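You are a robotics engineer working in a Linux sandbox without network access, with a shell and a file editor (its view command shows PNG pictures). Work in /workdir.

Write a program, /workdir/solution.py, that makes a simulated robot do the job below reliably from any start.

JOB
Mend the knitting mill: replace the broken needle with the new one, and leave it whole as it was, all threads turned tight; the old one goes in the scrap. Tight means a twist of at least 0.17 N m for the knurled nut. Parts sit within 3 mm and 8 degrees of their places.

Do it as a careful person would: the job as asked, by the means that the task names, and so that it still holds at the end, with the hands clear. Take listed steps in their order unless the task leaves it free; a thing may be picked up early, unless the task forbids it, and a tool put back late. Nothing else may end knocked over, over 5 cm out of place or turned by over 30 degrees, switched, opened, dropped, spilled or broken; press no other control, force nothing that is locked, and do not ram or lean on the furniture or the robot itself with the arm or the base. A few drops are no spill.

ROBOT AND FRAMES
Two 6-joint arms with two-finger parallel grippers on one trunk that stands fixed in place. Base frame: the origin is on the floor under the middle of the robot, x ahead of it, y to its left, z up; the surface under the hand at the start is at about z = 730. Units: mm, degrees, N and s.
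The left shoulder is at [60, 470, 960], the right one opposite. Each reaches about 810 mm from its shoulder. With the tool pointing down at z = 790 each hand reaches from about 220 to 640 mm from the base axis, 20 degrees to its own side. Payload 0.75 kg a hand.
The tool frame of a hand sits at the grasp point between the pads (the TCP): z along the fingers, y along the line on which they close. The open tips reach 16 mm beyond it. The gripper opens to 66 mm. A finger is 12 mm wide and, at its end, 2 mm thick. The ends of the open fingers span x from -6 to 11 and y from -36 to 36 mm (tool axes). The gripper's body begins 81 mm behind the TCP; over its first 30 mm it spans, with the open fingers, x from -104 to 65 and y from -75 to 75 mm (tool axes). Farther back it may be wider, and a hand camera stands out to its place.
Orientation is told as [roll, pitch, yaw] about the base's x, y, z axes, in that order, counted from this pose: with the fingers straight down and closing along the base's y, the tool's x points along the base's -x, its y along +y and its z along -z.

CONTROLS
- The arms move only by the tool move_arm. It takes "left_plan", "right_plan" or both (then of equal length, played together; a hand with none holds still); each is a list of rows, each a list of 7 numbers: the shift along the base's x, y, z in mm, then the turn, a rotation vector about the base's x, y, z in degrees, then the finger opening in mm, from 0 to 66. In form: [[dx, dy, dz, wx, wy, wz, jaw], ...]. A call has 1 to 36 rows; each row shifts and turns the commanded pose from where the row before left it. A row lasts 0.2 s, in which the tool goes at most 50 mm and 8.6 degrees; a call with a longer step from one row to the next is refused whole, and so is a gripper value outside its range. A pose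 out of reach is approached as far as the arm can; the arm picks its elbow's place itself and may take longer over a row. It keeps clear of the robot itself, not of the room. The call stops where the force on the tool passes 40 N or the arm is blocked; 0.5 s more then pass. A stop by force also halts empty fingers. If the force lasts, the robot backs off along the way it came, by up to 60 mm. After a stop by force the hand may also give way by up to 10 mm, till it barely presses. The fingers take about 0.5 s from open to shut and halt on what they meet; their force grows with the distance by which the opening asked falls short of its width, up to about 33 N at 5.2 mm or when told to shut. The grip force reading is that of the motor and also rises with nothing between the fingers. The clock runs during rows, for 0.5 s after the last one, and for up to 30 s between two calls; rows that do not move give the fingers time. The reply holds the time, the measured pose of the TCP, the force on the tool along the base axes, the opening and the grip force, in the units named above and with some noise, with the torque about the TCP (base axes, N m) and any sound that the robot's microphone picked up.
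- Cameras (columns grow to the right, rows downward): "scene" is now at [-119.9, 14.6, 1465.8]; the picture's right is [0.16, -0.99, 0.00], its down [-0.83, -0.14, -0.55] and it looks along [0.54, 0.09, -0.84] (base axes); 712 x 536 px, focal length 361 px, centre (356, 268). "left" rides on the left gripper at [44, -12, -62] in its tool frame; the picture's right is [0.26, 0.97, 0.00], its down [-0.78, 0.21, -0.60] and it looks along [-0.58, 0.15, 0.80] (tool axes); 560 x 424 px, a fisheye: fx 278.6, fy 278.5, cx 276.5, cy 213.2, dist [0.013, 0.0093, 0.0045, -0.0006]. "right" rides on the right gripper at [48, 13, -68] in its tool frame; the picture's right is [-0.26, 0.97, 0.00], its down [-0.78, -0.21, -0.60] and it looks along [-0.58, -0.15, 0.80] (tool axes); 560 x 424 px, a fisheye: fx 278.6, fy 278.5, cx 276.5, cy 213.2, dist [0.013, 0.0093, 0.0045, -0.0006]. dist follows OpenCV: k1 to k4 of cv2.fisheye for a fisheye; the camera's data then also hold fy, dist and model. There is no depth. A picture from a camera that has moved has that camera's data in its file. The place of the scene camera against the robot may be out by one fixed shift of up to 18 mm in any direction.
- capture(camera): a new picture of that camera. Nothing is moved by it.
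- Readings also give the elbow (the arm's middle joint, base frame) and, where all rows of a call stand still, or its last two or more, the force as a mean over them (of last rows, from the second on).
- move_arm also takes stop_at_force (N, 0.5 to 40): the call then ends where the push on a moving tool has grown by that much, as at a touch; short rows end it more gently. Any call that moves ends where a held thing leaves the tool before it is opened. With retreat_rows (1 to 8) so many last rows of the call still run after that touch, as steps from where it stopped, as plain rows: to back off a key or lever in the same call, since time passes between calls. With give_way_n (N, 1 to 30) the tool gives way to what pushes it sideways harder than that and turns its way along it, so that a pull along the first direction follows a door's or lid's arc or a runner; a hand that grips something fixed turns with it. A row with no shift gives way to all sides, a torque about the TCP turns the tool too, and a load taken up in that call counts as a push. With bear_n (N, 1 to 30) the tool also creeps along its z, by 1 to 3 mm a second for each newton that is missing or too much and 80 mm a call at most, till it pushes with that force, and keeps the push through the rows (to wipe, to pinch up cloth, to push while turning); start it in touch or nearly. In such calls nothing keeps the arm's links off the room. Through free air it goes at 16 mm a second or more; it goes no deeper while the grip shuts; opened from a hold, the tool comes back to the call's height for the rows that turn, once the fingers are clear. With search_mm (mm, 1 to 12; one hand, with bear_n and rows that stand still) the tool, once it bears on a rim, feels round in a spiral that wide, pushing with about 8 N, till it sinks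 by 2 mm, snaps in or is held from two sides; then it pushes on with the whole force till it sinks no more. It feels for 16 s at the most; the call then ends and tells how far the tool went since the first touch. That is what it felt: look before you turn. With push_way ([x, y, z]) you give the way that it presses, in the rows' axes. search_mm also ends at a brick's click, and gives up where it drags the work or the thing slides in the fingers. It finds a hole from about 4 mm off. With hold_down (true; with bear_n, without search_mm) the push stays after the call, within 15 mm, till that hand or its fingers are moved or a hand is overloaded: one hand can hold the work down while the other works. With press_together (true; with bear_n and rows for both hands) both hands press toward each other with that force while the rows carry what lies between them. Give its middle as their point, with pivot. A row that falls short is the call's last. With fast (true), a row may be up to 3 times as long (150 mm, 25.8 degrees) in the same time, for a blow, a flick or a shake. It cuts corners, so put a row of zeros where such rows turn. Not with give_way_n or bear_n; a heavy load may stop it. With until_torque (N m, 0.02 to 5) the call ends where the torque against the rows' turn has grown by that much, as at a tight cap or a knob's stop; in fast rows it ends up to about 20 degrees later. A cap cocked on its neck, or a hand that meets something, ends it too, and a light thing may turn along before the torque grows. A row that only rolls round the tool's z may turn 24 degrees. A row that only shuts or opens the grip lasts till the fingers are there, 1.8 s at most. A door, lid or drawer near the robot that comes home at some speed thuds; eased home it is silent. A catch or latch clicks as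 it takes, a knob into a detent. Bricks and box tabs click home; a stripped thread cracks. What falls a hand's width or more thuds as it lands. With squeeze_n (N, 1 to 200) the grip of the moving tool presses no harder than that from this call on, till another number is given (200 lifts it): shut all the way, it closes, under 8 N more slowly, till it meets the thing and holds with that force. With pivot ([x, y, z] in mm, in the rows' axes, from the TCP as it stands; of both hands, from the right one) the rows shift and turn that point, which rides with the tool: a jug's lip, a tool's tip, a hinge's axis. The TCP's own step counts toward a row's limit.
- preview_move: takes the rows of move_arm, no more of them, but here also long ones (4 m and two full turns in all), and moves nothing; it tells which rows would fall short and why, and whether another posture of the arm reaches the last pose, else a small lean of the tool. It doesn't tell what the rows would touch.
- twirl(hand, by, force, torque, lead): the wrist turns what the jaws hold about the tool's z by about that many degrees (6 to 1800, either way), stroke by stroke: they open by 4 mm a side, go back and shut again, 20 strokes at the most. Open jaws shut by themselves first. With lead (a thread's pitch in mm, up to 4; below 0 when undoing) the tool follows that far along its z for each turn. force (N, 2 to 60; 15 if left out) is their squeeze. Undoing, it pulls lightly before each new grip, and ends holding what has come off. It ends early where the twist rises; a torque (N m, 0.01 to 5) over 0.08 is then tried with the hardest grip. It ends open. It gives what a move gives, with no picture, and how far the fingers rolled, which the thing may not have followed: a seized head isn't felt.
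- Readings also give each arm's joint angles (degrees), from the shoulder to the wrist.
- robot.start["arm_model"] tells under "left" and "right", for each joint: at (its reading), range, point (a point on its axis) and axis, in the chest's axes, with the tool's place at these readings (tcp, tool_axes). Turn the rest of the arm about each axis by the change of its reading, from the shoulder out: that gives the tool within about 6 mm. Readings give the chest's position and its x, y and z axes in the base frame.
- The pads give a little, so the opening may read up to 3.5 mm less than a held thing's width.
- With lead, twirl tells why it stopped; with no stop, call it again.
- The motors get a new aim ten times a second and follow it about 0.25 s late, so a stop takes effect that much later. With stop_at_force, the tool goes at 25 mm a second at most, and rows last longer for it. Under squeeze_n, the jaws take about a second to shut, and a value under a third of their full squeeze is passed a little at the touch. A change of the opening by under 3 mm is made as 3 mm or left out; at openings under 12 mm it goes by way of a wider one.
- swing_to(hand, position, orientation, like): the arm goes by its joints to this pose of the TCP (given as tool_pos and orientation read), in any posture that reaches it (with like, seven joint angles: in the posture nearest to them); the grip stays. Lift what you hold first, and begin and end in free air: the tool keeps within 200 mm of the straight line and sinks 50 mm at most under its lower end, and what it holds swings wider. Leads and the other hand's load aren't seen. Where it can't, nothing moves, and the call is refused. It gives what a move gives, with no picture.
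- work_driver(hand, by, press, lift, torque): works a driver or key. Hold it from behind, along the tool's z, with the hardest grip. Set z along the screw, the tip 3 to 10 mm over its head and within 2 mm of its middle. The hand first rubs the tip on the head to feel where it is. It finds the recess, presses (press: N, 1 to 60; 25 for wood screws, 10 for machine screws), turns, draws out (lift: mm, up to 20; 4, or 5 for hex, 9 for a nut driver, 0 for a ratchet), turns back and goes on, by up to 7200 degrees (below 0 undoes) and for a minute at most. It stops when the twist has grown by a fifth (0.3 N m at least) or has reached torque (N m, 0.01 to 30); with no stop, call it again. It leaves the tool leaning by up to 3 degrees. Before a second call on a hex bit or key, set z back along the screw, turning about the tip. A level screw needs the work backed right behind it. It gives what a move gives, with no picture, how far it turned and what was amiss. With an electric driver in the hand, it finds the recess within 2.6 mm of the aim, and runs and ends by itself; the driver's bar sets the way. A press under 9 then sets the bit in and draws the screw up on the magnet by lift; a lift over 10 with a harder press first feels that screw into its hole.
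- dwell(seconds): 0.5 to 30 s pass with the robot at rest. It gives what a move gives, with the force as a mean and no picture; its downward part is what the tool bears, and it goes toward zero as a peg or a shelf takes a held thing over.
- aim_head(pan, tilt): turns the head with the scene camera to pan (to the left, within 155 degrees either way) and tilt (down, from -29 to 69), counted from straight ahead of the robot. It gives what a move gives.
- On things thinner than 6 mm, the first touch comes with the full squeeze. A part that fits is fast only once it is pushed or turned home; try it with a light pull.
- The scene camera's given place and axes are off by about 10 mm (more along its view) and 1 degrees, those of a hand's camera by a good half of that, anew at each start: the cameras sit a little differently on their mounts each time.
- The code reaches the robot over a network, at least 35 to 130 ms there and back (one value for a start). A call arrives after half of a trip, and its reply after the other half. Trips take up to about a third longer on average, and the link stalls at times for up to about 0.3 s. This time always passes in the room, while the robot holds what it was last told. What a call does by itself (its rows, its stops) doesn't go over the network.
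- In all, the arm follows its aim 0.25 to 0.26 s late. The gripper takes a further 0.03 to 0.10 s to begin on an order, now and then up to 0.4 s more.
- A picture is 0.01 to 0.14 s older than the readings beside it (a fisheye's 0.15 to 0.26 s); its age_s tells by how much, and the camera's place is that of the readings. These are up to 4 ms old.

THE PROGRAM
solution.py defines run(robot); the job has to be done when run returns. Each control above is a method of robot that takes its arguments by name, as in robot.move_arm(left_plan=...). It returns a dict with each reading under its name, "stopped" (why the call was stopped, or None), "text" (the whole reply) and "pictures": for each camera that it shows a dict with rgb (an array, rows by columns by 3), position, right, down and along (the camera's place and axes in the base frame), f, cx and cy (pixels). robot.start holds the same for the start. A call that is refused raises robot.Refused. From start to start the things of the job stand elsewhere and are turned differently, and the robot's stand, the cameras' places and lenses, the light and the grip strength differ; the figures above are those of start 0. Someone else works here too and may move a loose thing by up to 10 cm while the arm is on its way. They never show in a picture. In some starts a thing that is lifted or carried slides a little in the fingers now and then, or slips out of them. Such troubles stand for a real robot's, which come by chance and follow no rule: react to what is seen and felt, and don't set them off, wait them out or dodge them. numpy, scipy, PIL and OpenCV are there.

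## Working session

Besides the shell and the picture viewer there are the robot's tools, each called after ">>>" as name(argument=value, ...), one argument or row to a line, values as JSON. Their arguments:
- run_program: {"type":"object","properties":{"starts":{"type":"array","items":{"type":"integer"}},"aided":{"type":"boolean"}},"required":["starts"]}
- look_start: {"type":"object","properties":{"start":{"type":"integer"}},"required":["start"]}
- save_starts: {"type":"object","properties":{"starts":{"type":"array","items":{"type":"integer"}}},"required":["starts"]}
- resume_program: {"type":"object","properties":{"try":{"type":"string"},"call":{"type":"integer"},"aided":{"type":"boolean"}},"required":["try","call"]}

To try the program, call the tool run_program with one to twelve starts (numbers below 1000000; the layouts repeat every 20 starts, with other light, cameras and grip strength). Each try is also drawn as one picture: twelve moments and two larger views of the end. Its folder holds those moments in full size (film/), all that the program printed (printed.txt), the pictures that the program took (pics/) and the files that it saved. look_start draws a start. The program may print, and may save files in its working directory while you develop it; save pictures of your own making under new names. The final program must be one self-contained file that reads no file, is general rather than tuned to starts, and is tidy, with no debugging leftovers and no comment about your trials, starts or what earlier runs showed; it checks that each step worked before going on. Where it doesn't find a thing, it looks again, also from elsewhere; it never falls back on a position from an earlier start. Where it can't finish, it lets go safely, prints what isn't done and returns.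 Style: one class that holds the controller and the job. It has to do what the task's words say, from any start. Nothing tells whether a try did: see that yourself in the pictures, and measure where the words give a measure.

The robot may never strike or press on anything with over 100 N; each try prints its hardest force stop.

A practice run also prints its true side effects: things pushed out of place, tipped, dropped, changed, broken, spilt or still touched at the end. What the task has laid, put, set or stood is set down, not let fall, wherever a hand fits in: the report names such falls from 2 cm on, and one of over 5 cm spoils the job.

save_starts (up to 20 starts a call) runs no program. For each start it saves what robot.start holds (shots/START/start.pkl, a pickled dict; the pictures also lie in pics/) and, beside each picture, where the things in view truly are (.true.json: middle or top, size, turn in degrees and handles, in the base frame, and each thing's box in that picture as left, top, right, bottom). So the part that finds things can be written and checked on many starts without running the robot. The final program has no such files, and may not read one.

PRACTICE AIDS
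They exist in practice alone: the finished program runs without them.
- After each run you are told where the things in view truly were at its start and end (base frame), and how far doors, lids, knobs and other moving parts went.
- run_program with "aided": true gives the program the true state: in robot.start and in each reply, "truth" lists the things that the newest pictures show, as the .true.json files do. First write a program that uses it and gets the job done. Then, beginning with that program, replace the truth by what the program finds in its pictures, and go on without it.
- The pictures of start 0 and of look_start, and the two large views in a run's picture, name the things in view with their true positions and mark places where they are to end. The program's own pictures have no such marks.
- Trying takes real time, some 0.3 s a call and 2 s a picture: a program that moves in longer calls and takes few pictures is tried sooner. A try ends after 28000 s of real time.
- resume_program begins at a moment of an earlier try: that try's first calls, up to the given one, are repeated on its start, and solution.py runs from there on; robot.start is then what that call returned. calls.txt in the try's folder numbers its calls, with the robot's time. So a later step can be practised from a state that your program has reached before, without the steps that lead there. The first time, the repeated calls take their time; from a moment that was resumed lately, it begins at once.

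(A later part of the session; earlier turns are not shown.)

```bash
cd /workdir && cat src/d_core.py src/e_move.py
```

```text
class Trouble(Exception):
    """A step didn't work out."""


class Mender:
    """The controller and the job."""

    def __init__(self, robot):
        self.robot, self.reply = robot, robot.start
        self.rng = np.random.default_rng(0)
        self.arms = {hand: Record(command=self.read(hand), offset=np.zeros(6), way=np.zeros(6), jaw=66.0,
                                  lags=np.zeros((2, 6)), adrift=True) for hand in HANDS}
        self.eyes = {hand: inv(self.read(hand)) @ self.given(robot.start["pictures"][hand]) for hand in HANDS}
        self.eyes["scene"] = np.eye(4)
        self.gains = {camera: np.ones(3) for camera in self.eyes}
        self.things = make_things()
        self.slot = self.latest = self.table = None
        self.sheet = np.full(len(GRID[1]) - 1, 600.0)
        keys = [("arm", hand) for hand in HANDS] + [("eye", camera) for camera in self.eyes]
        keys += [("thing", name) for name in self.things]
        self.block = {key: slice(6 * i, 6 * i + 6) for i, key in enumerate(keys)}
        self.cov = np.zeros((6 * len(keys),) * 2)
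        for hand in HANDS:
            self.doubt("arm", hand, [1.5, 1.5, 1.5, 2.5, 2, 2])
            self.doubt("eye", hand, [4, 4, 9, 0.5, 0.5, 0.5])
        self.doubt("eye", "scene", [12, 12, 20, 1, 1, 1])

    # What is known

    @staticmethod
    def given(picture):
        U, _, V = np.linalg.svd(np.c_[picture["right"], picture["down"], picture["along"]])
        return pose(picture["position"], U @ V)

    def read(self, hand):
        turned = Rotation.from_euler("xyz", self.reply[hand + "_orientation"], degrees=True).as_matrix()
        return pose(self.reply[hand + "_tool_pos"], turned) @ DOWN

    def joints(self, hand):
        return inverse(hand, self.read(hand))

    def opening(self, hand):
        return self.reply[hand + "_opening"]

    def where(self, name):
        """True pose of a hand's tool or of a thing."""
        if name in HANDS:
            return forward(name, self.joints(name) + self.arms[name].offset)
        thing = self.things[name]
        return self.where(thing.parent) @ thing.T if thing.parent else thing.T

    def known(self, name):
        return name in (None, *HANDS) or self.things[name].T is not None and self.known(self.things[name].parent)

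    def parts_on(self, parent):
        return [name for name, thing in self.things.items() if thing.parent == parent and thing.T is not None]

    def doubt(self, kind, name, sigma):
        block = self.block[kind, name]
        self.cov[block, block] += np.diag(np.square(sigma))

    def settle(self, name, parent, T, sigma):
        """Note where a thing is now, on the table (no parent), in a hand or on another thing."""
        thing, block = self.things[name], self.block["thing", name]
        thing.parent, thing.T = parent, T
        self.cov[block], self.cov[:, block] = 0, 0
        self.doubt("thing", name, sigma)

    def loosen(self, name, shift, yaw):
        """Allow for a thing having slid on the table."""
        axes, block = np.kron(np.eye(2), self.things[name].T[:3, :3]), self.block["thing", name]
        self.cov[block, block] += axes.T @ np.diag(np.square([shift, shift, 0, 0, 0, yaw])) @ axes

    def nudge(self, key, d):
        kind, name = key
        if kind == "arm":
            self.arms[name].offset = self.arms[name].offset + d
        elif kind == "eye":
            self.eyes[name] = self.eyes[name] @ twist(d)
        else:
            self.things[name].T = self.things[name].T @ twist(d)

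    def viewpoint(self, shot):
        return (self.where(shot.camera) if shot.camera in HANDS else shot.given) @ self.eyes[shot.camera]

    def seen_from(self, shot, name):
        return inv(self.viewpoint(shot)) @ self.where(name)

    def sensitivity(self, shot, name):
        """Change of a thing's pose in a picture with each of the unknowns."""
        keys, link = {("eye", shot.camera), ("arm", shot.camera)}, name
        while link:
            keys.add(("arm" if link in HANDS else "thing", link))
            link = None if link in HANDS else self.things[link].parent
        back, J = inv(self.seen_from(shot, name)), np.zeros((6, len(self.cov)))
        for key in sorted(keys & set(self.block)):
            for k, d in enumerate(0.01 * np.eye(6)):
                self.nudge(key, d)
                J[:, self.block[key].start + k] = untwist(back @ self.seen_from(shot, name)) / 0.01
                self.nudge(key, -d)
        return J

    def expected(self, shot, name):
        J = self.sensitivity(shot, name)
        return self.seen_from(shot, name), J @ self.cov @ J.T + np.diag(FIT_NOISE ** 2)

    def fuse(self, shot, name, fit):
        """Iterated Kalman update with a fitted pose."""
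        soften = np.linalg.inv(np.eye(6) + fit.info * FIT_NOISE ** 2)
        info, pull, done = soften @ fit.info, soften @ fit.pull, np.zeros(len(self.cov))
        for _ in range(3):
            J = self.sensitivity(shot, name)
            gain = self.cov @ J.T @ np.linalg.inv(np.eye(6) + info @ J @ self.cov @ J.T)
            total = gain @ (pull - info @ (untwist(inv(fit.T) @ self.seen_from(shot, name)) - J @ done))
            for key, block in self.block.items():
                if total[block].any():
                    self.nudge(key, total[block] - done[block])
            done = total
        self.cov -= gain @ info @ J @ self.cov
        self.cov = (self.cov + self.cov.T) / 2

    # Seeing

    def capture(self, camera):
        return self.develop(camera, self.robot.capture(camera=camera)["pictures"][camera])

    def develop(self, camera, picture):
        """Balance a picture's colours on the green table."""
        shot = Record(camera=camera, lens=picture, given=self.given(picture), rgb=np.float32(picture["rgb"]),
                      likeness=None, maps={})
        C = put(inv(self.viewpoint(shot)), np.mgrid[280:600:8, -300:400:8, TABLE_Z:TABLE_Z + 1].reshape(3, -1).T)
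        C = C[in_view(shot, C)]
        C = C[cast(self.split(shot, None)[1], unit(C))[1] == GREEN]
        if len(C) > 150:
            rgb = sample(cv2.blur(shot.rgb, (5, 5)), project(picture, C)[None])[0]
            green = -tones(rgb)[:, 1:].sum(1)
            self.gains[camera] = TABLE_RGB / np.median(rgb[green >= np.percentile(green, 80) - 0.15], 0).clip(5)
        shot.rgb = shot.rgb * np.float32(self.gains[camera])
        return shot

    def split(self, shot, name):
        """The shapes that move with a thing, in its frame, and all other shapes, in the camera's frame."""
        back = inv(self.viewpoint(shot))
        shapes = {hand: finger_shape(self.opening(hand)) for hand in HANDS}
        shapes.update({n: thing.shape for n, thing in self.things.items()})
        own = [(shapes.pop(name), np.eye(4))] if name else []
        if name in self.things:
            own += [(shapes.pop(part), self.things[part].T) for part in self.parts_on(name)]
        return own, [(shape, back @ self.where(n)) for n, shape in shapes.items() if self.known(n)]

    def measure(self, shot, name, T, cov):
        """Best fit of a thing near the pose T in the camera's frame."""
        own, others = self.split(shot, name)
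        fit = refine(shot, own, T, others, T, cov)
        corners = np.concatenate([s.corners[::3] for s in own[0][0]])
        jitter = T @ twist(self.rng.multivariate_normal(np.zeros(6), cov, 12))
        spread = np.mean([norm(project(shot.lens, put(D, corners)) - project(shot.lens, put(T, corners))) for D in jitter])
        if spread > 3 and fit.share < 0.8:
            other = refine(shot, own, search(shot, own, T, others, cov, self.rng), others, T, cov)
            fit = max(fit, other, key=lambda f: f.score)
        return fit

    def sight(self, shot, name):
        """Find a thing near where it is thought to be, and learn from that."""
        T, cov = self.expected(shot, name)
        fit = self.measure(shot, name, T, cov)
        jump = untwist(inv(T) @ fit.T)
        if name in self.things and (fit.share < SURE_FIT or jump @ np.linalg.solve(cov, jump) > 30):
            before = self.cov.copy()
            if self.things[name].parent:
                self.doubt("thing", name, [3, 0.3, 3, 1, 6, 1])
            else:
                self.loosen(name, 12, 6)
            wider = self.measure(shot, name, *self.expected(shot, name))
            if wider.share > GOOD_FIT and (wider.share > fit.share + 0.1 or jump @ np.linalg.solve(cov, jump) > 30):
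                fit = wider
            else:
                self.cov = before
        if fit.share < GOOD_FIT:
            return False
        self.fuse(shot, name, fit)
        return True

    def spot(self, shot, name):
        """Find a thing anywhere on the table, in any way that it can rest."""
        thing, eye = self.things[name], self.viewpoint(shot)
        own, others = self.split(shot, name)
        colour = PINK if name == "mill" and "ring" in self.parts_on(name) else thing.shape[0].colour
        marks = np.concatenate([put(T, s.corners) for shape, T in own for s in shape if s.colour == colour])
        middle, size = (marks.min(0) + marks.max(0)) / 2, np.ptp(marks, axis=0)
        rests = [pose(-put(rest, middle) * [1, 1, 0]) @ rest for rest in thing.rests]
        plane = np.moveaxis(np.mgrid[170:680:3.0, -520:560:3.0, 0:1], 0, -1)[:, :, 0]
        C = put(inv(eye), plane + UP * (TABLE_Z + put(rests[-1], middle)[2]))
        image = sample(colour_map(shot, colour, 0.5), project(shot.lens, C)) * in_view(shot, C)
        width = np.median(size) / 9 + 1
        blob = np.subtract(*[ndimage.gaussian_filter(image, k * width, mode="constant") for k in (1, 2.5)])
        peaks = np.argwhere((blob == ndimage.maximum_filter(blob, int(3 * width))) & (blob > 0.03))

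        def sweep(place, span, keep):
            """Fits for the best few of all rests and headings round a place on the table."""
            shifts = twist(np.mgrid[-span:span:11j, -span:span:11j, 0:1, 0:1, 0:1, -12:12:5j].reshape(6, -1).T)
            guesses = []
            for rest in rests:
                for yaw in range(0, thing.period, 30):
                    edge = outline(shot, own, place @ turn("z", yaw) @ rest, others)
                    if (edge.a != edge.b).sum() >= 8:
                        cloud = place @ turn("z", yaw) @ shifts @ rest
                        score = rate(shot, edge, cloud, 2)
                        guesses.append((score.max(), cloud[score.argmax()], rest))
            return [(self.measure(shot, name, T, np.diag([4, 4, 4, 2, 2, 5]) ** 2), rest)
                    for _, T, rest in sorted(guesses, key=lambda g: -g[0])[:keep]]

        fits = [f for i, j in sorted(peaks, key=lambda p: -blob[tuple(p)])[:3]
                for f in sweep(inv(eye) @ raised(pose(plane[i, j]), TABLE_Z), 8 + size.max() / 6, 1)]
        if not fits:
            return False
        fit, rest = max(fits, key=lambda f: f[0].score)
        fit, rest = max(fits + sweep(fit.T @ inv(rest), 4, 3), key=lambda f: f[0].score)
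        if fit.share < GOOD_FIT:
            return False
        place = eye @ fit.T @ inv(rest)
        self.settle(name, None, flat(*place[:2, 3], TABLE_Z, heading(place)) @ rest, np.zeros(6))
        self.loosen(name, 30, 20)
        self.fuse(shot, name, fit)
        return True

    # Moving

    def anchor(self, hand):
        """Set the robot's commanded pose, which it never tells, to a known one. The hand has to be in free air."""
        arm, q = self.arms[hand], self.joints(hand)
        T = forward(hand, q + lags(q).mean(0))
        place, angles = T[:3, 3].round(1), Rotation.from_matrix((T @ DOWN)[:3, :3]).as_euler("xyz", degrees=True).round(1)
        self.reply = self.robot.swing_to(hand=hand, position=place.tolist(), orientation=angles.tolist(),
                                         like=self.reply[hand + "_joint angles"])
        arm.command = pose(place, Rotation.from_euler("xyz", angles, degrees=True).as_matrix()) @ DOWN
        arm.adrift = False

    def play(self, hand, aims, wait=0, rest=2, **options):
        """Send the tool through the poses of these joint aims; False if the robot stopped short."""
        arm, rows = self.arms[hand], [np.zeros(6)] * wait
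        for aim in aims:
            goal = forward(hand, aim)
            d = gap(arm.command, goal)
            only_roll = norm(d[:3]) < 2 and norm(np.cross(d[3:], goal[:3, 2])) < 0.4
            for remaining in range(int(max(norm(d[:3]) / 45, norm(d[3:]) / (23 if only_roll else 8))) + 1, 0, -1):
                rows.append((gap(arm.command, goal) / remaining).round(1))
                arm.command = moved(arm.command, rows[-1])
        rows = [[*row.tolist(), arm.jaw] for row in rows + [np.zeros(6)] * rest]
        for first in range(0, len(rows), 36):
            before = self.joints(hand)
            self.reply = self.robot.move_arm(**{hand + "_plan": rows[first:first + 36]}, **options)
            self.doubt("arm", hand, 0.04 * np.sqrt(np.abs(self.joints(hand) - before) / [10, 10, 10, 10, 10, 100]))
            if self.reply["stopped"] or "out of reach" in self.reply["text"]:
                arm.command, arm.adrift = self.read(hand), True
                return False
        return True

    def follow(self, hand, path, push=None, **options):
        """Lead the joints through true angles, with the aims set ahead by their lag and by a downward push."""
        arm, q, aims = self.arms[hand], self.joints(hand), []
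        flex = -(push or 0) * jacobian(hand, path[-1], np.zeros(3))[2] * 0.18 / np.pi / STIFFNESS
        for wanted in np.array(path) - arm.offset:
            turning = np.abs(wanted - q) > 0.05
            arm.way, q = np.where(turning, np.sign(wanted - q), arm.way), np.where(turning, wanted, q)
            sides = (1 + np.outer([-1, 1], arm.way)) / 2
            aims.append(wanted + (sides * (lags(wanted) + arm.lags)).sum(0) + flex)
        done = self.play(hand, aims, **options)
        if done and push is None:
            miss = (wanted - self.joints(hand)).clip(-1.5, 1.5)
            arm.lags = arm.lags + (0.2 + 0.8 * sides) * miss * np.where(np.abs(miss) > 0.5, 0.7, 0.35)
        return done

    def roll(self, hand, angle, **options):
        """Turn the wrist alone to an angle."""
        aim = inverse(hand, self.arms[hand].command)
        angles = np.linspace(aim[5], angle, int(abs(angle - aim[5]) / 23) + 2)[1:]
        return self.play(hand, [np.r_[aim[:5], a] for a in angles], **options)

    def line(self, hand, T, step=20.0, **options):
        start = self.where(hand)
        d = gap(start, T)
        count = int(max(norm(d[:3]) / step, norm(d[3:]) / 6)) + 1
        path = [inverse(hand, moved(start, d * k / count)) for k in range(1, count + 1)]
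        if leeway(path[-1]) < -4:
            raise Trouble(f"the {hand} hand can't reach")
        return self.follow(hand, path, **options)

    def reach(self, hand, T, tolerance, point=np.eye(4), tries=6):
        """Correct the tool's pose till a point that it carries is within the tolerance."""
        for _ in range(tries):
            miss = gap(self.where(hand) @ point, T @ point) * [1, 1, 0.4, 0.8, 0.8, 0.8]
            if max(norm(miss[:3]), norm(miss[3:])) < tolerance:
                return True
            self.line(hand, T)
        return False

    def jaws(self, hand, opening, squeeze=200):
        self.arms[hand].jaw = float(opening)
        self.play(hand, [], rest=4, squeeze_n=squeeze)

    def room(self, hand, opening, ignore=(), carried=None, other=None):
        """A function that tells how far the hand at a pose, with what it carries, keeps from everything else."""
        carried = {name: self.things[name].T for name in self.parts_on(hand)} if carried is None else carried
        mine = [(finger_shape(opening) + palm_shape(), np.eye(4))] + [(self.things[n].shape, T) for n, T in carried.items()]
        fixed = [(thing.shape, self.where(name)) for name, thing in self.things.items()
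                 if self.known(name) and name not in (*ignore, *carried) and thing.parent != hand]
        if partner(hand) not in ignore:
            fixed.append((finger_shape(self.opening(partner(hand))) + palm_shape(), self.where(partner(hand))))
        fixed = [(shape, inv(T), put(T, skin(shape))) for shape, T in fixed + (other or [])]
        corners = np.concatenate([put(T, s.corners) for shape, T in mine for s in shape])

        def clearance(tool):
            tips, back = put(tool, corners), inv(tool)
            height = tips[:, 2] - TABLE_Z
            sheet = np.interp(tips[:, 1], GRID[1][1:], self.sheet) + 0.2 * height - tips[:, 0]
            least = distance(PLATFORM, tips, min(height.min(), np.maximum(sheet - 10, height - 280).min(), 60))
            for shape, into, points in fixed:
                least = distance(shape, put(into, tips), least)
                for own, T in mine:
                    least = distance(own, put(inv(T) @ back, points), least)
            return least
        return clearance

    def travel(self, hand, T, margin=18.0):
        """Go by the joints to a pose in free air, in as low an arch as keeps clear."""
        clearance = self.room(hand, max(self.opening(hand), self.arms[hand].jaw))
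        if self.arms[hand].adrift and clearance(self.where(hand)) > 15:
            self.anchor(hand)
        start, end = self.joints(hand) + self.arms[hand].offset, inverse(hand, T)
        if leeway(end) < -2:
            raise Trouble(f"the {hand} hand can't reach")
        margin = min(margin, clearance(self.where(hand)) - 3, clearance(T) - 3)
        for lift in (0, 8, 16, 26, 38):
            count = int(max(np.abs(end - start) / [3.5, 3.5, 5, 6, 6, 6]) + lift / 3) + 2
            s = np.linspace(0, 1, count + 1)[1:, None]
            path = start + (end - start) * (s - np.sin(2 * np.pi * s) / 8) - lift * np.sin(np.pi * s) * np.eye(6)[1]
            if all(clearance(forward(hand, q)) > margin for q in path[::-2]):
                if not self.follow(hand, path):
                    raise Trouble(f"the {hand} arm was stopped on its way")
                return
        raise Trouble(f"the {hand} hand has no clear way")

    def withdraw(self, hand):
        """Take a hand to its own side, out of the other's way and out of the head's view."""
        side = np.sign(SHOULDER[hand][1])
        T = flat(290, 400 * side, 1010, -15 * side) @ DOWN
        if norm(gap(self.where(hand), T)[:3]) > 40:
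            self.travel(hand, T)

    def face(self, hand, target, away, swing=0):
        """Point the hand at a place, so that its camera has a clear view of it."""
        clearance = self.room(hand, 66)
        for extra in (0, 40, 90):
            for lean in (0, 12, 24, 36, 48, 60):
                T = flat(*target, bearing(hand, target)) @ turn("y", -lean) @ turn("z", swing) @ DOWN @ pose((0, 0, -away - extra))
                if leeway(inverse(hand, T)) > 12 and clearance(T) > 45:
                    return self.travel(hand, T)
        raise Trouble(f"the {hand} hand has no place to look from")
```

```bash
cd /workdir && cat src/f_skill.py src/g_job.py dev/wrap.py
```

```text
    # Planning

    def holds(self, name, parent=None, goals=(), hands=HANDS):
        """The ways to take a part and bring it to one of these poses on a parent, the best first."""
        thing, ways, found = self.things[name], [], []
        for hand in hands:
            clearance = self.room(hand, thing.opening, (name, partner(hand)), {})

            def ease(T):
                q = inverse(hand, T)
                least = min(leeway(q), leeway(inverse(hand, raised(T, thing.clear + 25))), 24)
                return least - 25 * T[2, 2] - abs(q[5]) / 30 if least > 3 else -np.inf

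            for G in [inv(thing.T)] if thing.parent == hand else [] if thing.parent in HANDS else thing.grasps:
                first = [] if thing.parent == hand else [self.where(name) @ G]
                merit = min(map(ease, first), default=99)
                for goal in (goals or [None]) if merit > -np.inf else ():
                    last = [] if goal is None else [self.where(parent) @ goal @ G]
                    flatness = 0 if goal is None else 40 * (1 - abs(goal[2, 2]))
                    ways.append((min([merit, *map(ease, last)]) + flatness, hand, G, goal, first + last, clearance))
        for merit, hand, G, goal, tools, clearance in sorted(ways, key=lambda way: -way[0]):
            if merit == -np.inf or sum(way.merit >= merit + 20 for way in found) >= 4:
                break
            space = min(clearance(T @ pose((0, 0, -back))) for T in tools for back in (0, 15))
            if space > 0.5:
                found.append(Record(merit=merit + 4 * min(space, 5), hand=hand, G=G, goal=goal))
        return sorted(found, key=lambda way: -way.merit)

    def press_points(self, hand):
        """Poses in which the shut fingers hold the ring down, with their angle from the guide, the nearest first."""
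        clearance = self.room(hand, 0, [partner(hand)])
        for angle in (-30, -45, -60, 65, -75, 78, -105, 105):
            spot, found = put(self.where("mill") @ turn("z", angle), (69, 0, 90)), []
            for swing, lean, roll in product((-30, 0, 30), (20, 35, 50, 65), (-40, 0, 40)):
                T = grasp(spot, bearing(hand, spot) + swing, lean) @ turn("z", roll) @ pose((-8, 0, -16))
                ease = min(leeway(inverse(hand, T)), leeway(inverse(hand, raised(T, 40))), 24)
                if ease > 6 and clearance(raised(T, 8)) > 5.5:
                    found.append((ease - abs(roll) / 20, T))
            for _, T in sorted(found, key=lambda way: -way[0]):
                yield abs(angle), T

    def with_helper(self, ways):
        """The way to pull the guide that leaves the other hand the best place to hold the mill down, and that place."""
        body, found = finger_shape(28) + palm_shape(), []
        points = {hand: list(self.press_points(partner(hand))) for hand in {way.hand for way in ways}}
        for way in ways[:8]:
            tool = self.where("guide") @ way.G
            clearance = self.room(partner(way.hand), 0, [*self.things, way.hand],
                                  other=[(body, T) for T in (tool, raised(tool, 40), tool @ pose((0, 0, -45)))])
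            angle, T = next(((a, T) for a, T in points[way.hand] if clearance(T) > 16), (999, None))
            found.append((way.merit - angle / 4, way, None if T is None else inv(self.where("mill")) @ T))
        return max(found, key=lambda choice: choice[0])[1:]

    def free_place(self, hand, name):
        """A pose on the table where the part in the hand can stand, well away from all else."""
        thing, now, found = self.things[name], self.where(name), []
        own, G = skin(thing.shape)[::5] * [1, 1, 0], inv(thing.T)
        others = np.concatenate([put(self.where(n), skin(t.shape)[::5]) for n, t in self.things.items()
                                 if n != name and self.known(n) and t.parent not in HANDS])
        away = ndimage.distance_transform_edt(np.histogram2d(*others[:, :2].T, GRID)[0] == 0) * CELL
        on_table = ndimage.distance_transform_edt(np.pad(self.table, 1))[1:-1, 1:-1] * CELL
        for x, y, swing in product(range(290, 470, 20), range(-440, 441, 20), (-40, -20, 0, 20, 40)):
            shift = bearing(hand, np.array([x, y, 0])) - bearing(hand, now[:3, 3])
            P = flat(x, y, TABLE_Z, heading(now) + shift + swing)
            cells = tuple(np.digitize(put(P, own)[:, k], GRID[k][1:-1]) for k in (0, 1))
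            space = min(away[cells].min(), 2 * on_table[cells].min())
            if space > 25:
                ease = min(leeway(inverse(hand, P @ G)), leeway(inverse(hand, raised(P @ G, 60))), 24)
                if ease > 5:
                    found.append((ease + min(space, 90) / 3 - norm(P[:2, 3] - now[:2, 3]) / 40 - abs(swing) / 20, P))
        clearance = self.room(hand, thing.opening, (name, partner(hand)), {})
        for _, P in sorted(found, key=lambda place: -place[0]):
            if clearance(raised(P @ G, 20)) > 22:
                return P
        raise Trouble(f"there is no room on the table for the {name}")

    # Handling

    def root(self, name):
        parent = self.things[name].parent
        return self.root(parent) if parent in self.things else name

    def look(self, hand, *names):
        shot = self.capture(hand)
        for name in names:
            if not self.sight(shot, name):
                raise Trouble(f"the {name} isn't where it was")

    def close_in(self, hand, name, G, opening):
        """Bring the hand before a pose on a thing, and look at the thing from there."""
        if self.where(partner(hand))[2, 3] < 990 and self.arms[partner(hand)].jaw:
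            self.withdraw(partner(hand))
        self.arms[hand].jaw = float(opening)
        for _ in range(3):
            T = self.where(name) @ G @ pose((0, 0, -45))
            self.travel(hand, T)
            self.look(hand, self.root(name))
            if norm(gap(T, self.where(name) @ G @ pose((0, 0, -45)))[:3]) < 12:
                return

    def check_grip(self, hand, name):
        if abs(self.opening(hand) - self.things[name].width) > 2.5:
            raise Trouble(f"the {name} isn't between the fingers")

    def take_over(self, hand, name, G):
        """Note that the fingers have shut on a part, which squares it but for its place between the pads."""
        off = untwist(inv(self.where(name) @ G) @ self.where(hand)) * [1, 0, 1, 0, 1, 0]
        self.loosen(self.root(name), 1, 0.5)
        self.settle(name, hand, inv(G @ twist(off)), [0.5, 0.3, 0.5, 0.6, 0.8, 0.6])

    def grip(self, hand, name, G):
        self.close_in(hand, name, G, self.things[name].opening)
        self.reach(hand, self.where(name) @ G @ pose((0, 0, -30)), 1.3)
        self.line(hand, self.where(name) @ G, step=8)
        self.reach(hand, self.where(name) @ G, 1.0, tries=3)
        self.jaws(hand, 0)
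        self.check_grip(hand, name)

    def steady(self, hand, P):
        """Press the mill down with the shut fingers."""
        self.close_in(hand, "mill", raised(P, 25) @ pose((0, 0, 25)), 0)
        self.reach(hand, raised(self.where("mill") @ P, 12), 2)
        self.line(hand, raised(self.where("mill") @ P, -2), push=0)
        self.line(hand, raised(self.where(hand), -2), push=11)
        self.loosen("mill", 1, 0.5)

    def draw(self, hand, depth, most):
        """Pull what the hand holds straight up out of its seat, harder only while it stays put."""
        start, pull, height = self.where(hand), 0.0, 0.0
        while height < depth + 4:
            self.line(hand, raised(pose(self.where(hand)[:3, 3], start[:3, :3]), 12 if height > 3.5 else 6), push=-pull)
            before, height = height, gap(start, self.where(hand))[2]
            pull = 0.0 if height - before > 3.5 else pull + 2.0
            if pull > most:
                self.line(hand, start, push=0)
                return False
        return True

    def lift(self, hand, name, G, most=8):
        """Take the gripped part off the place where it is."""
        thing = self.things[name]
        parent, T = thing.parent, thing.T
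        self.take_over(hand, name, G)
        if not self.draw(hand, thing.clear if parent else 5, most):
            self.settle(name, parent, T, np.zeros(6))
            return False
        self.line(hand, raised(self.where(hand), 15))
        self.check_grip(hand, name)
        return True

    def fetch(self, name, parent=None, goals=()):
        """Get a part into a hand that can bring it to one of these poses on a parent."""
        ways = self.holds(name, parent, goals)
        if not ways:
            raise Trouble(f"no hand can carry the {name}")
        if self.things[name].parent not in HANDS:
            self.grip(ways[0].hand, name, ways[0].G)
            if not self.lift(ways[0].hand, name, ways[0].G):
                raise Trouble(f"the {name} won't come")
        return ways[0]

    def sink(self, hand, name, P, height, most, mouth=-99):
        """Lower a part to a height over the pose P, pushing harder only while it stays put.

        Below the mouth of a seat, the part is left to find its own way.
        """
        push, now = 0.0, gap(P, self.where(name))[:3]
        while now[2] > height + 1:
            aim = pose((*(0.7 * now[:2] * (now[2] < mouth - 3)), now[2] - np.clip(now[2] - height, 4, 7)))
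            self.line(hand, aim @ P @ inv(self.things[name].T), push=push)
            before, now = now, gap(P, self.where(name))[:3]
            push += 2.0 * (before[2] - now[2] < 1.5)
            if push > most:
                return False
        return True

    def enter(self, hand, name, seat):
        """Lead a part into the mouth of its seat on the mill, feeling round it if need be."""
        thing = self.things[name]

        def tool(T, height):
            return self.where("mill") @ raised(T, height) @ inv(thing.T)

        self.travel(hand, tool(seat, thing.clear + 16))
        self.look(hand, "mill", name)
        if thing.clear > thing.mouth:
            self.reach(hand, tool(seat, thing.clear + 5), 1.2, thing.T)
        for attempt in range(10):
            shifted = pose(0.8 * np.sqrt(max(attempt - 1, 0)) * turn("z", 137 * attempt)[:3, 0]) @ seat
            self.line(hand, tool(shifted, thing.mouth + 5))
            self.look(hand, "mill", name)
            self.reach(hand, tool(shifted, thing.mouth + 4), 0.9, thing.T)
            if self.sink(hand, name, self.where("mill") @ shifted, thing.inside, 2, thing.mouth):
                return
        raise Trouble(f"the {name} won't go into its seat")

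    def let_go(self, hand, name, parent, T, sigma):
        self.line(hand, self.where(hand), push=0)
        self.jaws(hand, self.things[name].opening)
        self.settle(name, parent, T, sigma)
        self.line(hand, self.where(hand) @ pose((0, 0, -45)), step=10)

    def seat(self, hand, name, seat, most=4):
        """Put the part in the hand into its seat, let go, and see that it sits there."""
        self.enter(hand, name, seat)
        self.sink(hand, name, self.where("mill") @ seat, 0 if most > 4 else 1, most, self.things[name].mouth)
        self.let_go(hand, name, "mill", seat, [1, 1, 2, 1, 1, 1])
        self.look(hand, "mill", name)
        off = untwist(inv(seat) @ self.things[name].T)
        note("seated", name, off.round(1))
        if norm(off[:3]) > 3 or norm(off[3:]) > 5:
            raise Trouble(f"the {name} doesn't sit in its place")
        self.settle(name, "mill", seat, np.zeros(6))

    def set_down(self, hand, name):
        """Stand the part in the hand on a free place of the table."""
        thing, P = self.things[name], self.free_place(hand, name)
        self.travel(hand, raised(P @ inv(thing.T), 25))
        self.look(hand, name)
        self.line(hand, raised(P @ inv(thing.T), 7))
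        self.sink(hand, name, P, -2, 0)
        stands = self.where(name)
        self.let_go(hand, name, None, flat(*stands[:2, 3], TABLE_Z, heading(stands)), [1.5, 1.5, 0, 0, 0, 2])
        self.look(hand, name)

    def regrip(self, hand, name, wrist):
        """Open the fingers round a nut, wind the wrist to an angle and centre them on the nut again."""
        self.jaws(hand, self.things[name].opening)
        self.roll(hand, wrist)
        self.look(hand, "mill")
        T = forward(hand, np.r_[inverse(hand, self.where(name) @ self.things[name].grasps[0])[:5], wrist])
        if norm(gap(self.where(hand), T)[:2]) > 7:
            raise Trouble("the mill has moved")
        self.reach(hand, T, 1.2, tries=3)

    def turn_nut(self, hand, name, wrist, **options):
        """Turn the gripped nut till the wrist is at an angle, and note how high that leaves it on its thread."""
        before = self.joints(hand)[5]
        done = self.roll(hand, wrist, **options)
        height = (inv(HOME[name]) @ self.things[name].T)[2, 3] - PITCH * (self.joints(hand)[5] - before) / 360
        self.things[name].T = raised(HOME[name], np.clip(height, 0, THREAD))
        self.loosen("mill", 1, 0.5)
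        return done

    def wrist_torque(self, hand):
        arm = self.arms[hand]
        return STIFFNESS[5] * (inverse(hand, arm.command) - self.joints(hand) - lags(self.joints(hand))[1])[5]

    # Finding

    def overview(self, pan):
        if abs(self.reply["head pan, tilt"][0] - pan) + abs(self.reply["head pan, tilt"][1] - 54) > 2:
            self.reply = self.robot.aim_head(pan=pan, tilt=54)
            self.reply = self.robot.dwell(seconds=0.5)
        if self.latest is None or self.latest[0] != self.reply["t"]:
            self.latest = self.reply["t"], self.capture("scene")
        return self.latest[1]

    def find(self, name):
        """Look all over the table for a thing with the head."""
        for pan in (0, 20, -20):
            if self.spot(self.overview(pan), name):
                return
        raise Trouble(f"the {name} isn't to be seen")

    def map_table(self):
        """Note where the head sees the bare table or things that it knows, and where the sheet stands behind them."""
        shot = self.overview(0)
        cells = np.stack(np.meshgrid(*[edges[1:] - CELL / 2 for edges in GRID], TABLE_Z, indexing="ij"), -1)[:, :, 0]
        C = put(inv(self.viewpoint(shot)), cells)
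        colour = cast(self.split(shot, None)[1], unit(C.reshape(-1, 3)))[1].reshape(C.shape[:2])
        green = sample(colour_map(shot, GREEN, 1.5), project(shot.lens, C)) > 0.4
        self.table = ndimage.binary_closing(green | (colour != GREEN) & (colour != FINGER), iterations=3)
        ends = np.where(self.table, cells[..., 0], 0).max(0)
        self.sheet = np.where(ndimage.minimum_filter1d(ends, 21) > 450, ends, 800)

    def orange_slots(self, shot):
        stems = np.array([put(slot_pose(k), [(-2, 0, z) for z in range(48, 72, 3)]) for k in range(12)])
        C = put(self.seen_from(shot, "mill"), stems)
        image = ndimage.maximum_filter(colour_map(shot, ORANGE, 0.5), 3)
        return (sample(image, project(shot.lens, C)) * in_view(shot, C)).mean(1)

    def inspect(self, name, away=100):
        """Take a close picture of a thing with the nearer hand."""
        middle = put(self.where(name), skin(self.things[name].shape).mean(0))
        hand = min(HANDS, key=lambda h: norm(middle - SHOULDER[h]))
        self.withdraw(partner(hand))
        self.arms[hand].jaw = 60.0
        self.face(hand, middle, away, 30)
        return self.capture(hand)

    # The job

    def survey(self):
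        """Find the things and the broken needle, and learn how the arms and their cameras truly stand."""
        for hand in HANDS:
            self.sight(self.develop(hand, self.robot.start["pictures"][hand]), hand)
        for hand in HANDS:
            self.withdraw(hand)
        for part, T in HOME.items():
            self.settle(part, "mill", T, np.zeros(6))
        self.settle("new needle", "stand", IN_STAND, np.zeros(6))
        for name in ("mill", "tray", "stand"):
            self.find(name)
        votes = np.zeros(12)
        for hand in HANDS:
            for swing, opening in ((-35, 24), (45, 50)):
                self.arms[hand].jaw = float(opening)
                self.face(hand, put(self.where("mill"), (0, 0, 100)), 140, swing)
                shot = self.capture(hand)
                self.sight(shot, hand)
                if self.sight(shot, "mill"):
                    votes += self.orange_slots(shot)
            self.withdraw(hand)
        if votes.max() < 0.5:
            raise Trouble("the broken needle isn't to be seen")
        self.map_table()
        self.slot = slot_pose(votes.argmax())
        self.things["mill"].shape = mill_shape(votes.argmax())
        self.settle("old needle", "mill", self.slot, np.zeros(6))

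    def turn_guide_aside(self, name):
        """Pull the yarn guide and park it in its own socket, turned away from the ring."""
        seats = [HOME[name] @ turn("z", a) for a in (90, -90)]
        if self.things[name].parent == "mill" and abs(heading(self.things[name].T)) < 45:
            ways = self.holds(name, "mill", seats)
            if not ways:
                raise Trouble("no hand can take the guide")
            way, P = self.with_helper(ways)
            helper = partner(way.hand)
            if P is not None:
                self.steady(helper, P)
            self.grip(way.hand, name, way.G)
            if not self.lift(way.hand, name, way.G, 24):
                raise Trouble("the guide won't come")
            if P is not None:
                self.line(helper, raised(self.where(helper), 30), push=0)
                self.arms[helper].jaw = 30.0
                self.withdraw(helper)
        way = self.fetch(name, "mill", seats)
        self.seat(way.hand, name, way.goal, 2)

    def undo_nut(self, name):
        thing = self.things[name]
        if thing.parent == "mill":
            ways = self.holds(name)
            if not ways:
                raise Trouble(f"no hand can take the {name}")
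            hand = ways[0].hand
            self.close_in(hand, name, ways[0].G, thing.opening)
            self.line(hand, self.where(name) @ ways[0].G, step=8)
            for _ in range(12):
                self.regrip(hand, name, STROKE)
                self.jaws(hand, 0)
                self.check_grip(hand, name)
                self.turn_nut(hand, name, -STROKE)
                if (inv(HOME[name]) @ thing.T)[2, 3] > THREAD - 0.1:
                    G = flat(0, 0, 0, heading(inv(self.where(name)) @ self.where(hand) @ DOWN)) @ thing.grasps[0]
                    if self.lift(hand, name, G, 2):
                        break
            else:
                raise Trouble(f"the {name} won't come off")
        if thing.parent in HANDS:
            self.set_down(thing.parent, name)

    def take_ring_off(self, name):
        if self.things[name].parent:
            self.set_down(self.fetch(name).hand, name)

    def scrap_needle(self, name):
        """Stand the broken needle's foot in the tray, tilted as far as the hand allows, and let go."""
        thing = self.things[name]
        lays = [lying(thing.shape, turn("y", sign * tilt)) for tilt in (30, 45, 60) for sign in (1, -1)]
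        lays = [pose((36 * np.sign(T[0, 2]) * (abs(T[0, 2]) - 1), 0, 0)) @ T for T in lays]
        way = self.fetch(name, "tray", [flat(0, 0, 3, end + yaw) @ T for T in lays for end in (0, 180) for yaw in range(-60, 61, 20)])
        hand = way.hand
        self.travel(hand, raised(self.where("tray") @ way.goal @ inv(thing.T), 50))
        self.look(hand, "tray", name)
        P = self.where("tray") @ way.goal
        self.line(hand, raised(P @ inv(thing.T), 8))
        self.sink(hand, name, P, -2, 0)
        self.let_go(hand, name, "tray", None, np.zeros(6))
        shot = self.capture(hand)
        floor = put(self.seen_from(shot, "tray"), np.mgrid[-56:57, -37:38, 6:7].reshape(3, -1).T)
        count = (sample(colour_map(shot, ORANGE, 0.5), project(shot.lens, floor)[None])[0] * in_view(shot, floor) > 0.6).sum()
        note("orange", count)
        if count < 60:
            raise Trouble("the old needle isn't in the tray")

    def fit_needle(self, name):
        thing = self.things[name]
        if thing.parent == "stand":
            shot, fits = self.inspect(name, 80), []
            for yaw in (0, 180):
                thing.T = IN_STAND @ turn("z", yaw)
                fits.append((self.measure(shot, "stand", *self.expected(shot, "stand")).share, yaw))
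            note("stand", fits)
            thing.T = IN_STAND @ turn("z", max(fits)[1])
            if not self.sight(shot, "stand"):
                raise Trouble("the stand isn't where it was")
        self.seat(self.fetch(name, "mill", [self.slot]).hand, name, self.slot)

    def fit_ring(self, name):
        way = self.fetch(name, "mill", [HOME[name], HOME[name] @ turn("z", 180)])
        self.seat(way.hand, name, way.goal)

    def do_up_nut(self, name):
        thing = self.things[name]
        way = self.fetch(name, "mill", [HOME[name] @ turn("z", a) for a in range(0, 360, 30)])
        hand = way.hand
        self.enter(hand, name, way.goal)
        self.settle(name, "mill", raised(HOME[name], THREAD), np.zeros(6))
        self.turn_nut(hand, name, STROKE)
        self.show(hand, "first")
        self.mark("nut started")
        for k in range(10):
            self.regrip(hand, name, -STROKE)
            self.true("nut")
            self.arms[hand].jaw = 0.0
            self.line(hand, raised(self.where(hand), -1), push=1, squeeze_n=8, rest=3)
            self.show(hand, "shut")
            self.mark("shut %d" % k)
            done = self.turn_nut(hand, name, STROKE, until_torque=0.1)
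            self.show(hand, "stroke %s %s %.0f" % (done, self.reply[hand + "_moment"], self.joints(hand)[5]))
            if not done:
                break
        self.regrip(hand, name, -60)
        self.true("nut", "mill")
        self.jaws(hand, 0)
        self.mark("tighten")
        for k in range(30):
            self.roll(hand, inverse(hand, self.arms[hand].command)[5] + 2)
            note("torque", round(self.wrist_torque(hand), 2), self.reply[hand + "_moment"], self.joints(hand)[5].round(1))
            if self.wrist_torque(hand) > TIGHT:
                break
        self.jaws(hand, thing.opening)
        self.line(hand, raised(self.where(hand), 45))
        self.look(hand, "mill")
        self.true("nut", "mill")

    def fit_guide(self, name):
        self.seat(self.fetch(name, "mill", [HOME[name]]).hand, name, HOME[name], 20)


import pickle as _pk, time as _tm, traceback as _tb, copy as _cp
np.set_printoptions(precision=2, suppress=True, linewidth=200)
class Proxy:
    def __init__(s, robot):
        s.r, s.start, s.Refused, s.n, s.calls = robot, robot.start, robot.Refused, 0, []
        s.truth = robot.start.get('truth')
    def __getattr__(s, name):
        def call(**kw):
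            r = getattr(s.r, name)(**kw); s.n += 1
            if r.get('truth'): s.truth = r['truth']
            s.calls.append((s.n, name, kw, {k: v for k, v in r.items() if k != 'pictures'}))
            if r.get('stopped') or 'sound' in r.get('text', '') or 'out of reach' in r.get('text', ''):
                note('  !', name, [l for l in r['text'].split('\n') if not l.startswith(('left_', 'right_', 'chest', 'head', 'left joints', 'right joints'))])
            return r
        return call
_RESUME = []; _LOG = []; _T0 = _tm.time(); _P = [None]
def note(*a):
    _LOG.append('%3d %4.0f ' % (_P[0].n if _P[0] else 0, _tm.time() - _T0) + ' '.join(str(x) for x in a))
class Dev(Mender):
    def __init__(s, robot):
        _P[0] = Proxy(robot); s.shots = []; s.marks = []; s.moves = []
        if _RESUME:
            import base64, zlib
            s.robot = _P[0]; s.robot.n = _RESUME[0]; s.things = make_things(); s.latest = None
            s.restore(_pk.loads(zlib.decompress(base64.b64decode(_RESUME[1]))))
        else: super().__init__(_P[0])
    def state(s):
        d = {k: v for k, v in s.__dict__.items() if k not in ('robot', 'shots', 'marks', 'moves', 'latest')}
        d['reply'] = {k: v for k, v in s.reply.items() if k not in ('pictures', 'arm_model')}
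        d['things'] = {n: Record(parent=t.parent, T=t.T) for n, t in s.things.items()}
        return _cp.deepcopy(d)
    def restore(s, d):
        d = _cp.deepcopy(d)
        for n, t in d.pop('things').items(): s.things[n].parent, s.things[n].T = t.parent, t.T
        s.__dict__.update(d)
        if 'sheet' not in d: s.sheet = np.full(len(GRID[1]) - 1, 600.0); s.table = np.pad(s.table, ((0, 20), (0, 0))) if s.table is not None else None
        if s.slot is not None: s.things['mill'].shape = mill_shape(round(heading(s.slot) / 30) % 12)
    def mark(s, tag):
        s.marks.append((tag, s.robot.n, s.state())); note('== mark', tag, 't', s.reply['t'])
    def develop(s, camera, picture):
        p = dict(picture); p['rgb'] = cv2.imencode('.png', picture['rgb'])[1]
        s.shots.append(dict(camera=camera, picture=p, before=s.state(), n=s.robot.n, truth=s.robot.truth, fits=[]))
        shot = super().develop(camera, picture); shot.index = len(s.shots) - 1
        return shot
    def measure(s, shot, name, *a, **k):
        f = super().measure(shot, name, *a, **k); s.lastfit = (round(f.share, 2), round(float(f.score), 2))
        s.shots[shot.index]['fits'].append((name, f.T, f.share)); return f
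    def sight(s, shot, name, *a, **k):
        T0 = s.seen_from(shot, name); r = super().sight(shot, name, *a, **k)
        note('pic', shot.index, shot.camera, name, r, *s.lastfit, untwist(inv(T0) @ s.seen_from(shot, name)).round(1)); s.shots[shot.index]['after'] = s.state(); return r
    def spot(s, shot, name, *a, **k):
        r = super().spot(shot, name, *a, **k)
        note('pic', shot.index, shot.camera, 'spot', name, r, untwist(s.where(name)).round(0) if r else ''); s.shots[shot.index]['after'] = s.state(); return r
    def follow(s, hand, path, *a, **k):
        q0 = s.joints(hand); sag = s.arms[hand].lags.copy(); r = super().follow(hand, path, *a, **k)
        s.moves.append(dict(n=s.robot.n, hand=hand, q0=q0, want=path[-1] - s.arms[hand].offset, q=s.joints(hand), cmd=inverse(hand, s.arms[hand].command), sag=sag, way=s.arms[hand].way.copy(), rows=len(path), a=a, k=k))
        return r
    def line(s, hand, T, *a, **k):
        import sys; fr = sys._getframe(1); r = super().line(hand, T, *a, **k); who = fr.f_code.co_name
        if who == 'sink': note('  sink', k['push'], untwist(inv(fr.f_locals['P']) @ s.where(fr.f_locals['name'])).round(1), s.reply[hand + '_contact_force'])
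        if who == 'draw': note('  draw', k['push'], gap(fr.f_locals['start'], s.where(hand)).round(1), s.reply[hand + '_contact_force'], s.opening(hand))
        return r
    def sink(s, hand, name, P, *a, **k):
        note('sink', name, a, untwist(inv(P) @ s.where(name)).round(1)); return super().sink(hand, name, P, *a, **k)
    def grip(s, hand, name, G):
        note('grip', hand, name, untwist(G @ DOWN).round(0), inverse(hand, s.where(name) @ G).round(0)); return super().grip(hand, name, G)
    def show(s, hand, tag='', T=None):
        r = s.reply
        note(tag, hand, untwist(inv(s.where('mill')) @ s.where(hand) @ DOWN).round(1) if T is None else gap(T, s.where(hand)).round(1), 'F', r[hand + '_contact_force'], 'o', r[hand + '_opening'], r[hand + '_finger_force'], 'e', inverse(hand, s.arms[hand].command) - s.joints(hand))
    def true(s, *names):
        for t in s.robot.truth or []:
            if any(n in t['name'] for n in names): note('    true', t['name'], t['centre'], t['yaw'], t['tilt'], t['foot_top_z'])
    def save(s):
        _pk.dump(dict(shots=s.shots, marks=s.marks, moves=s.moves, calls=s.robot.calls, end=s.state()), open('log.pkl', 'wb'))
        open('notes.txt', 'w').write('\n'.join(_LOG) + '\n')
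def run(robot):
    m = Dev(robot)
    try: script(m)
    except Exception: note(_tb.format_exc()); print(_tb.format_exc()[-500:])
    finally: m.save()
```

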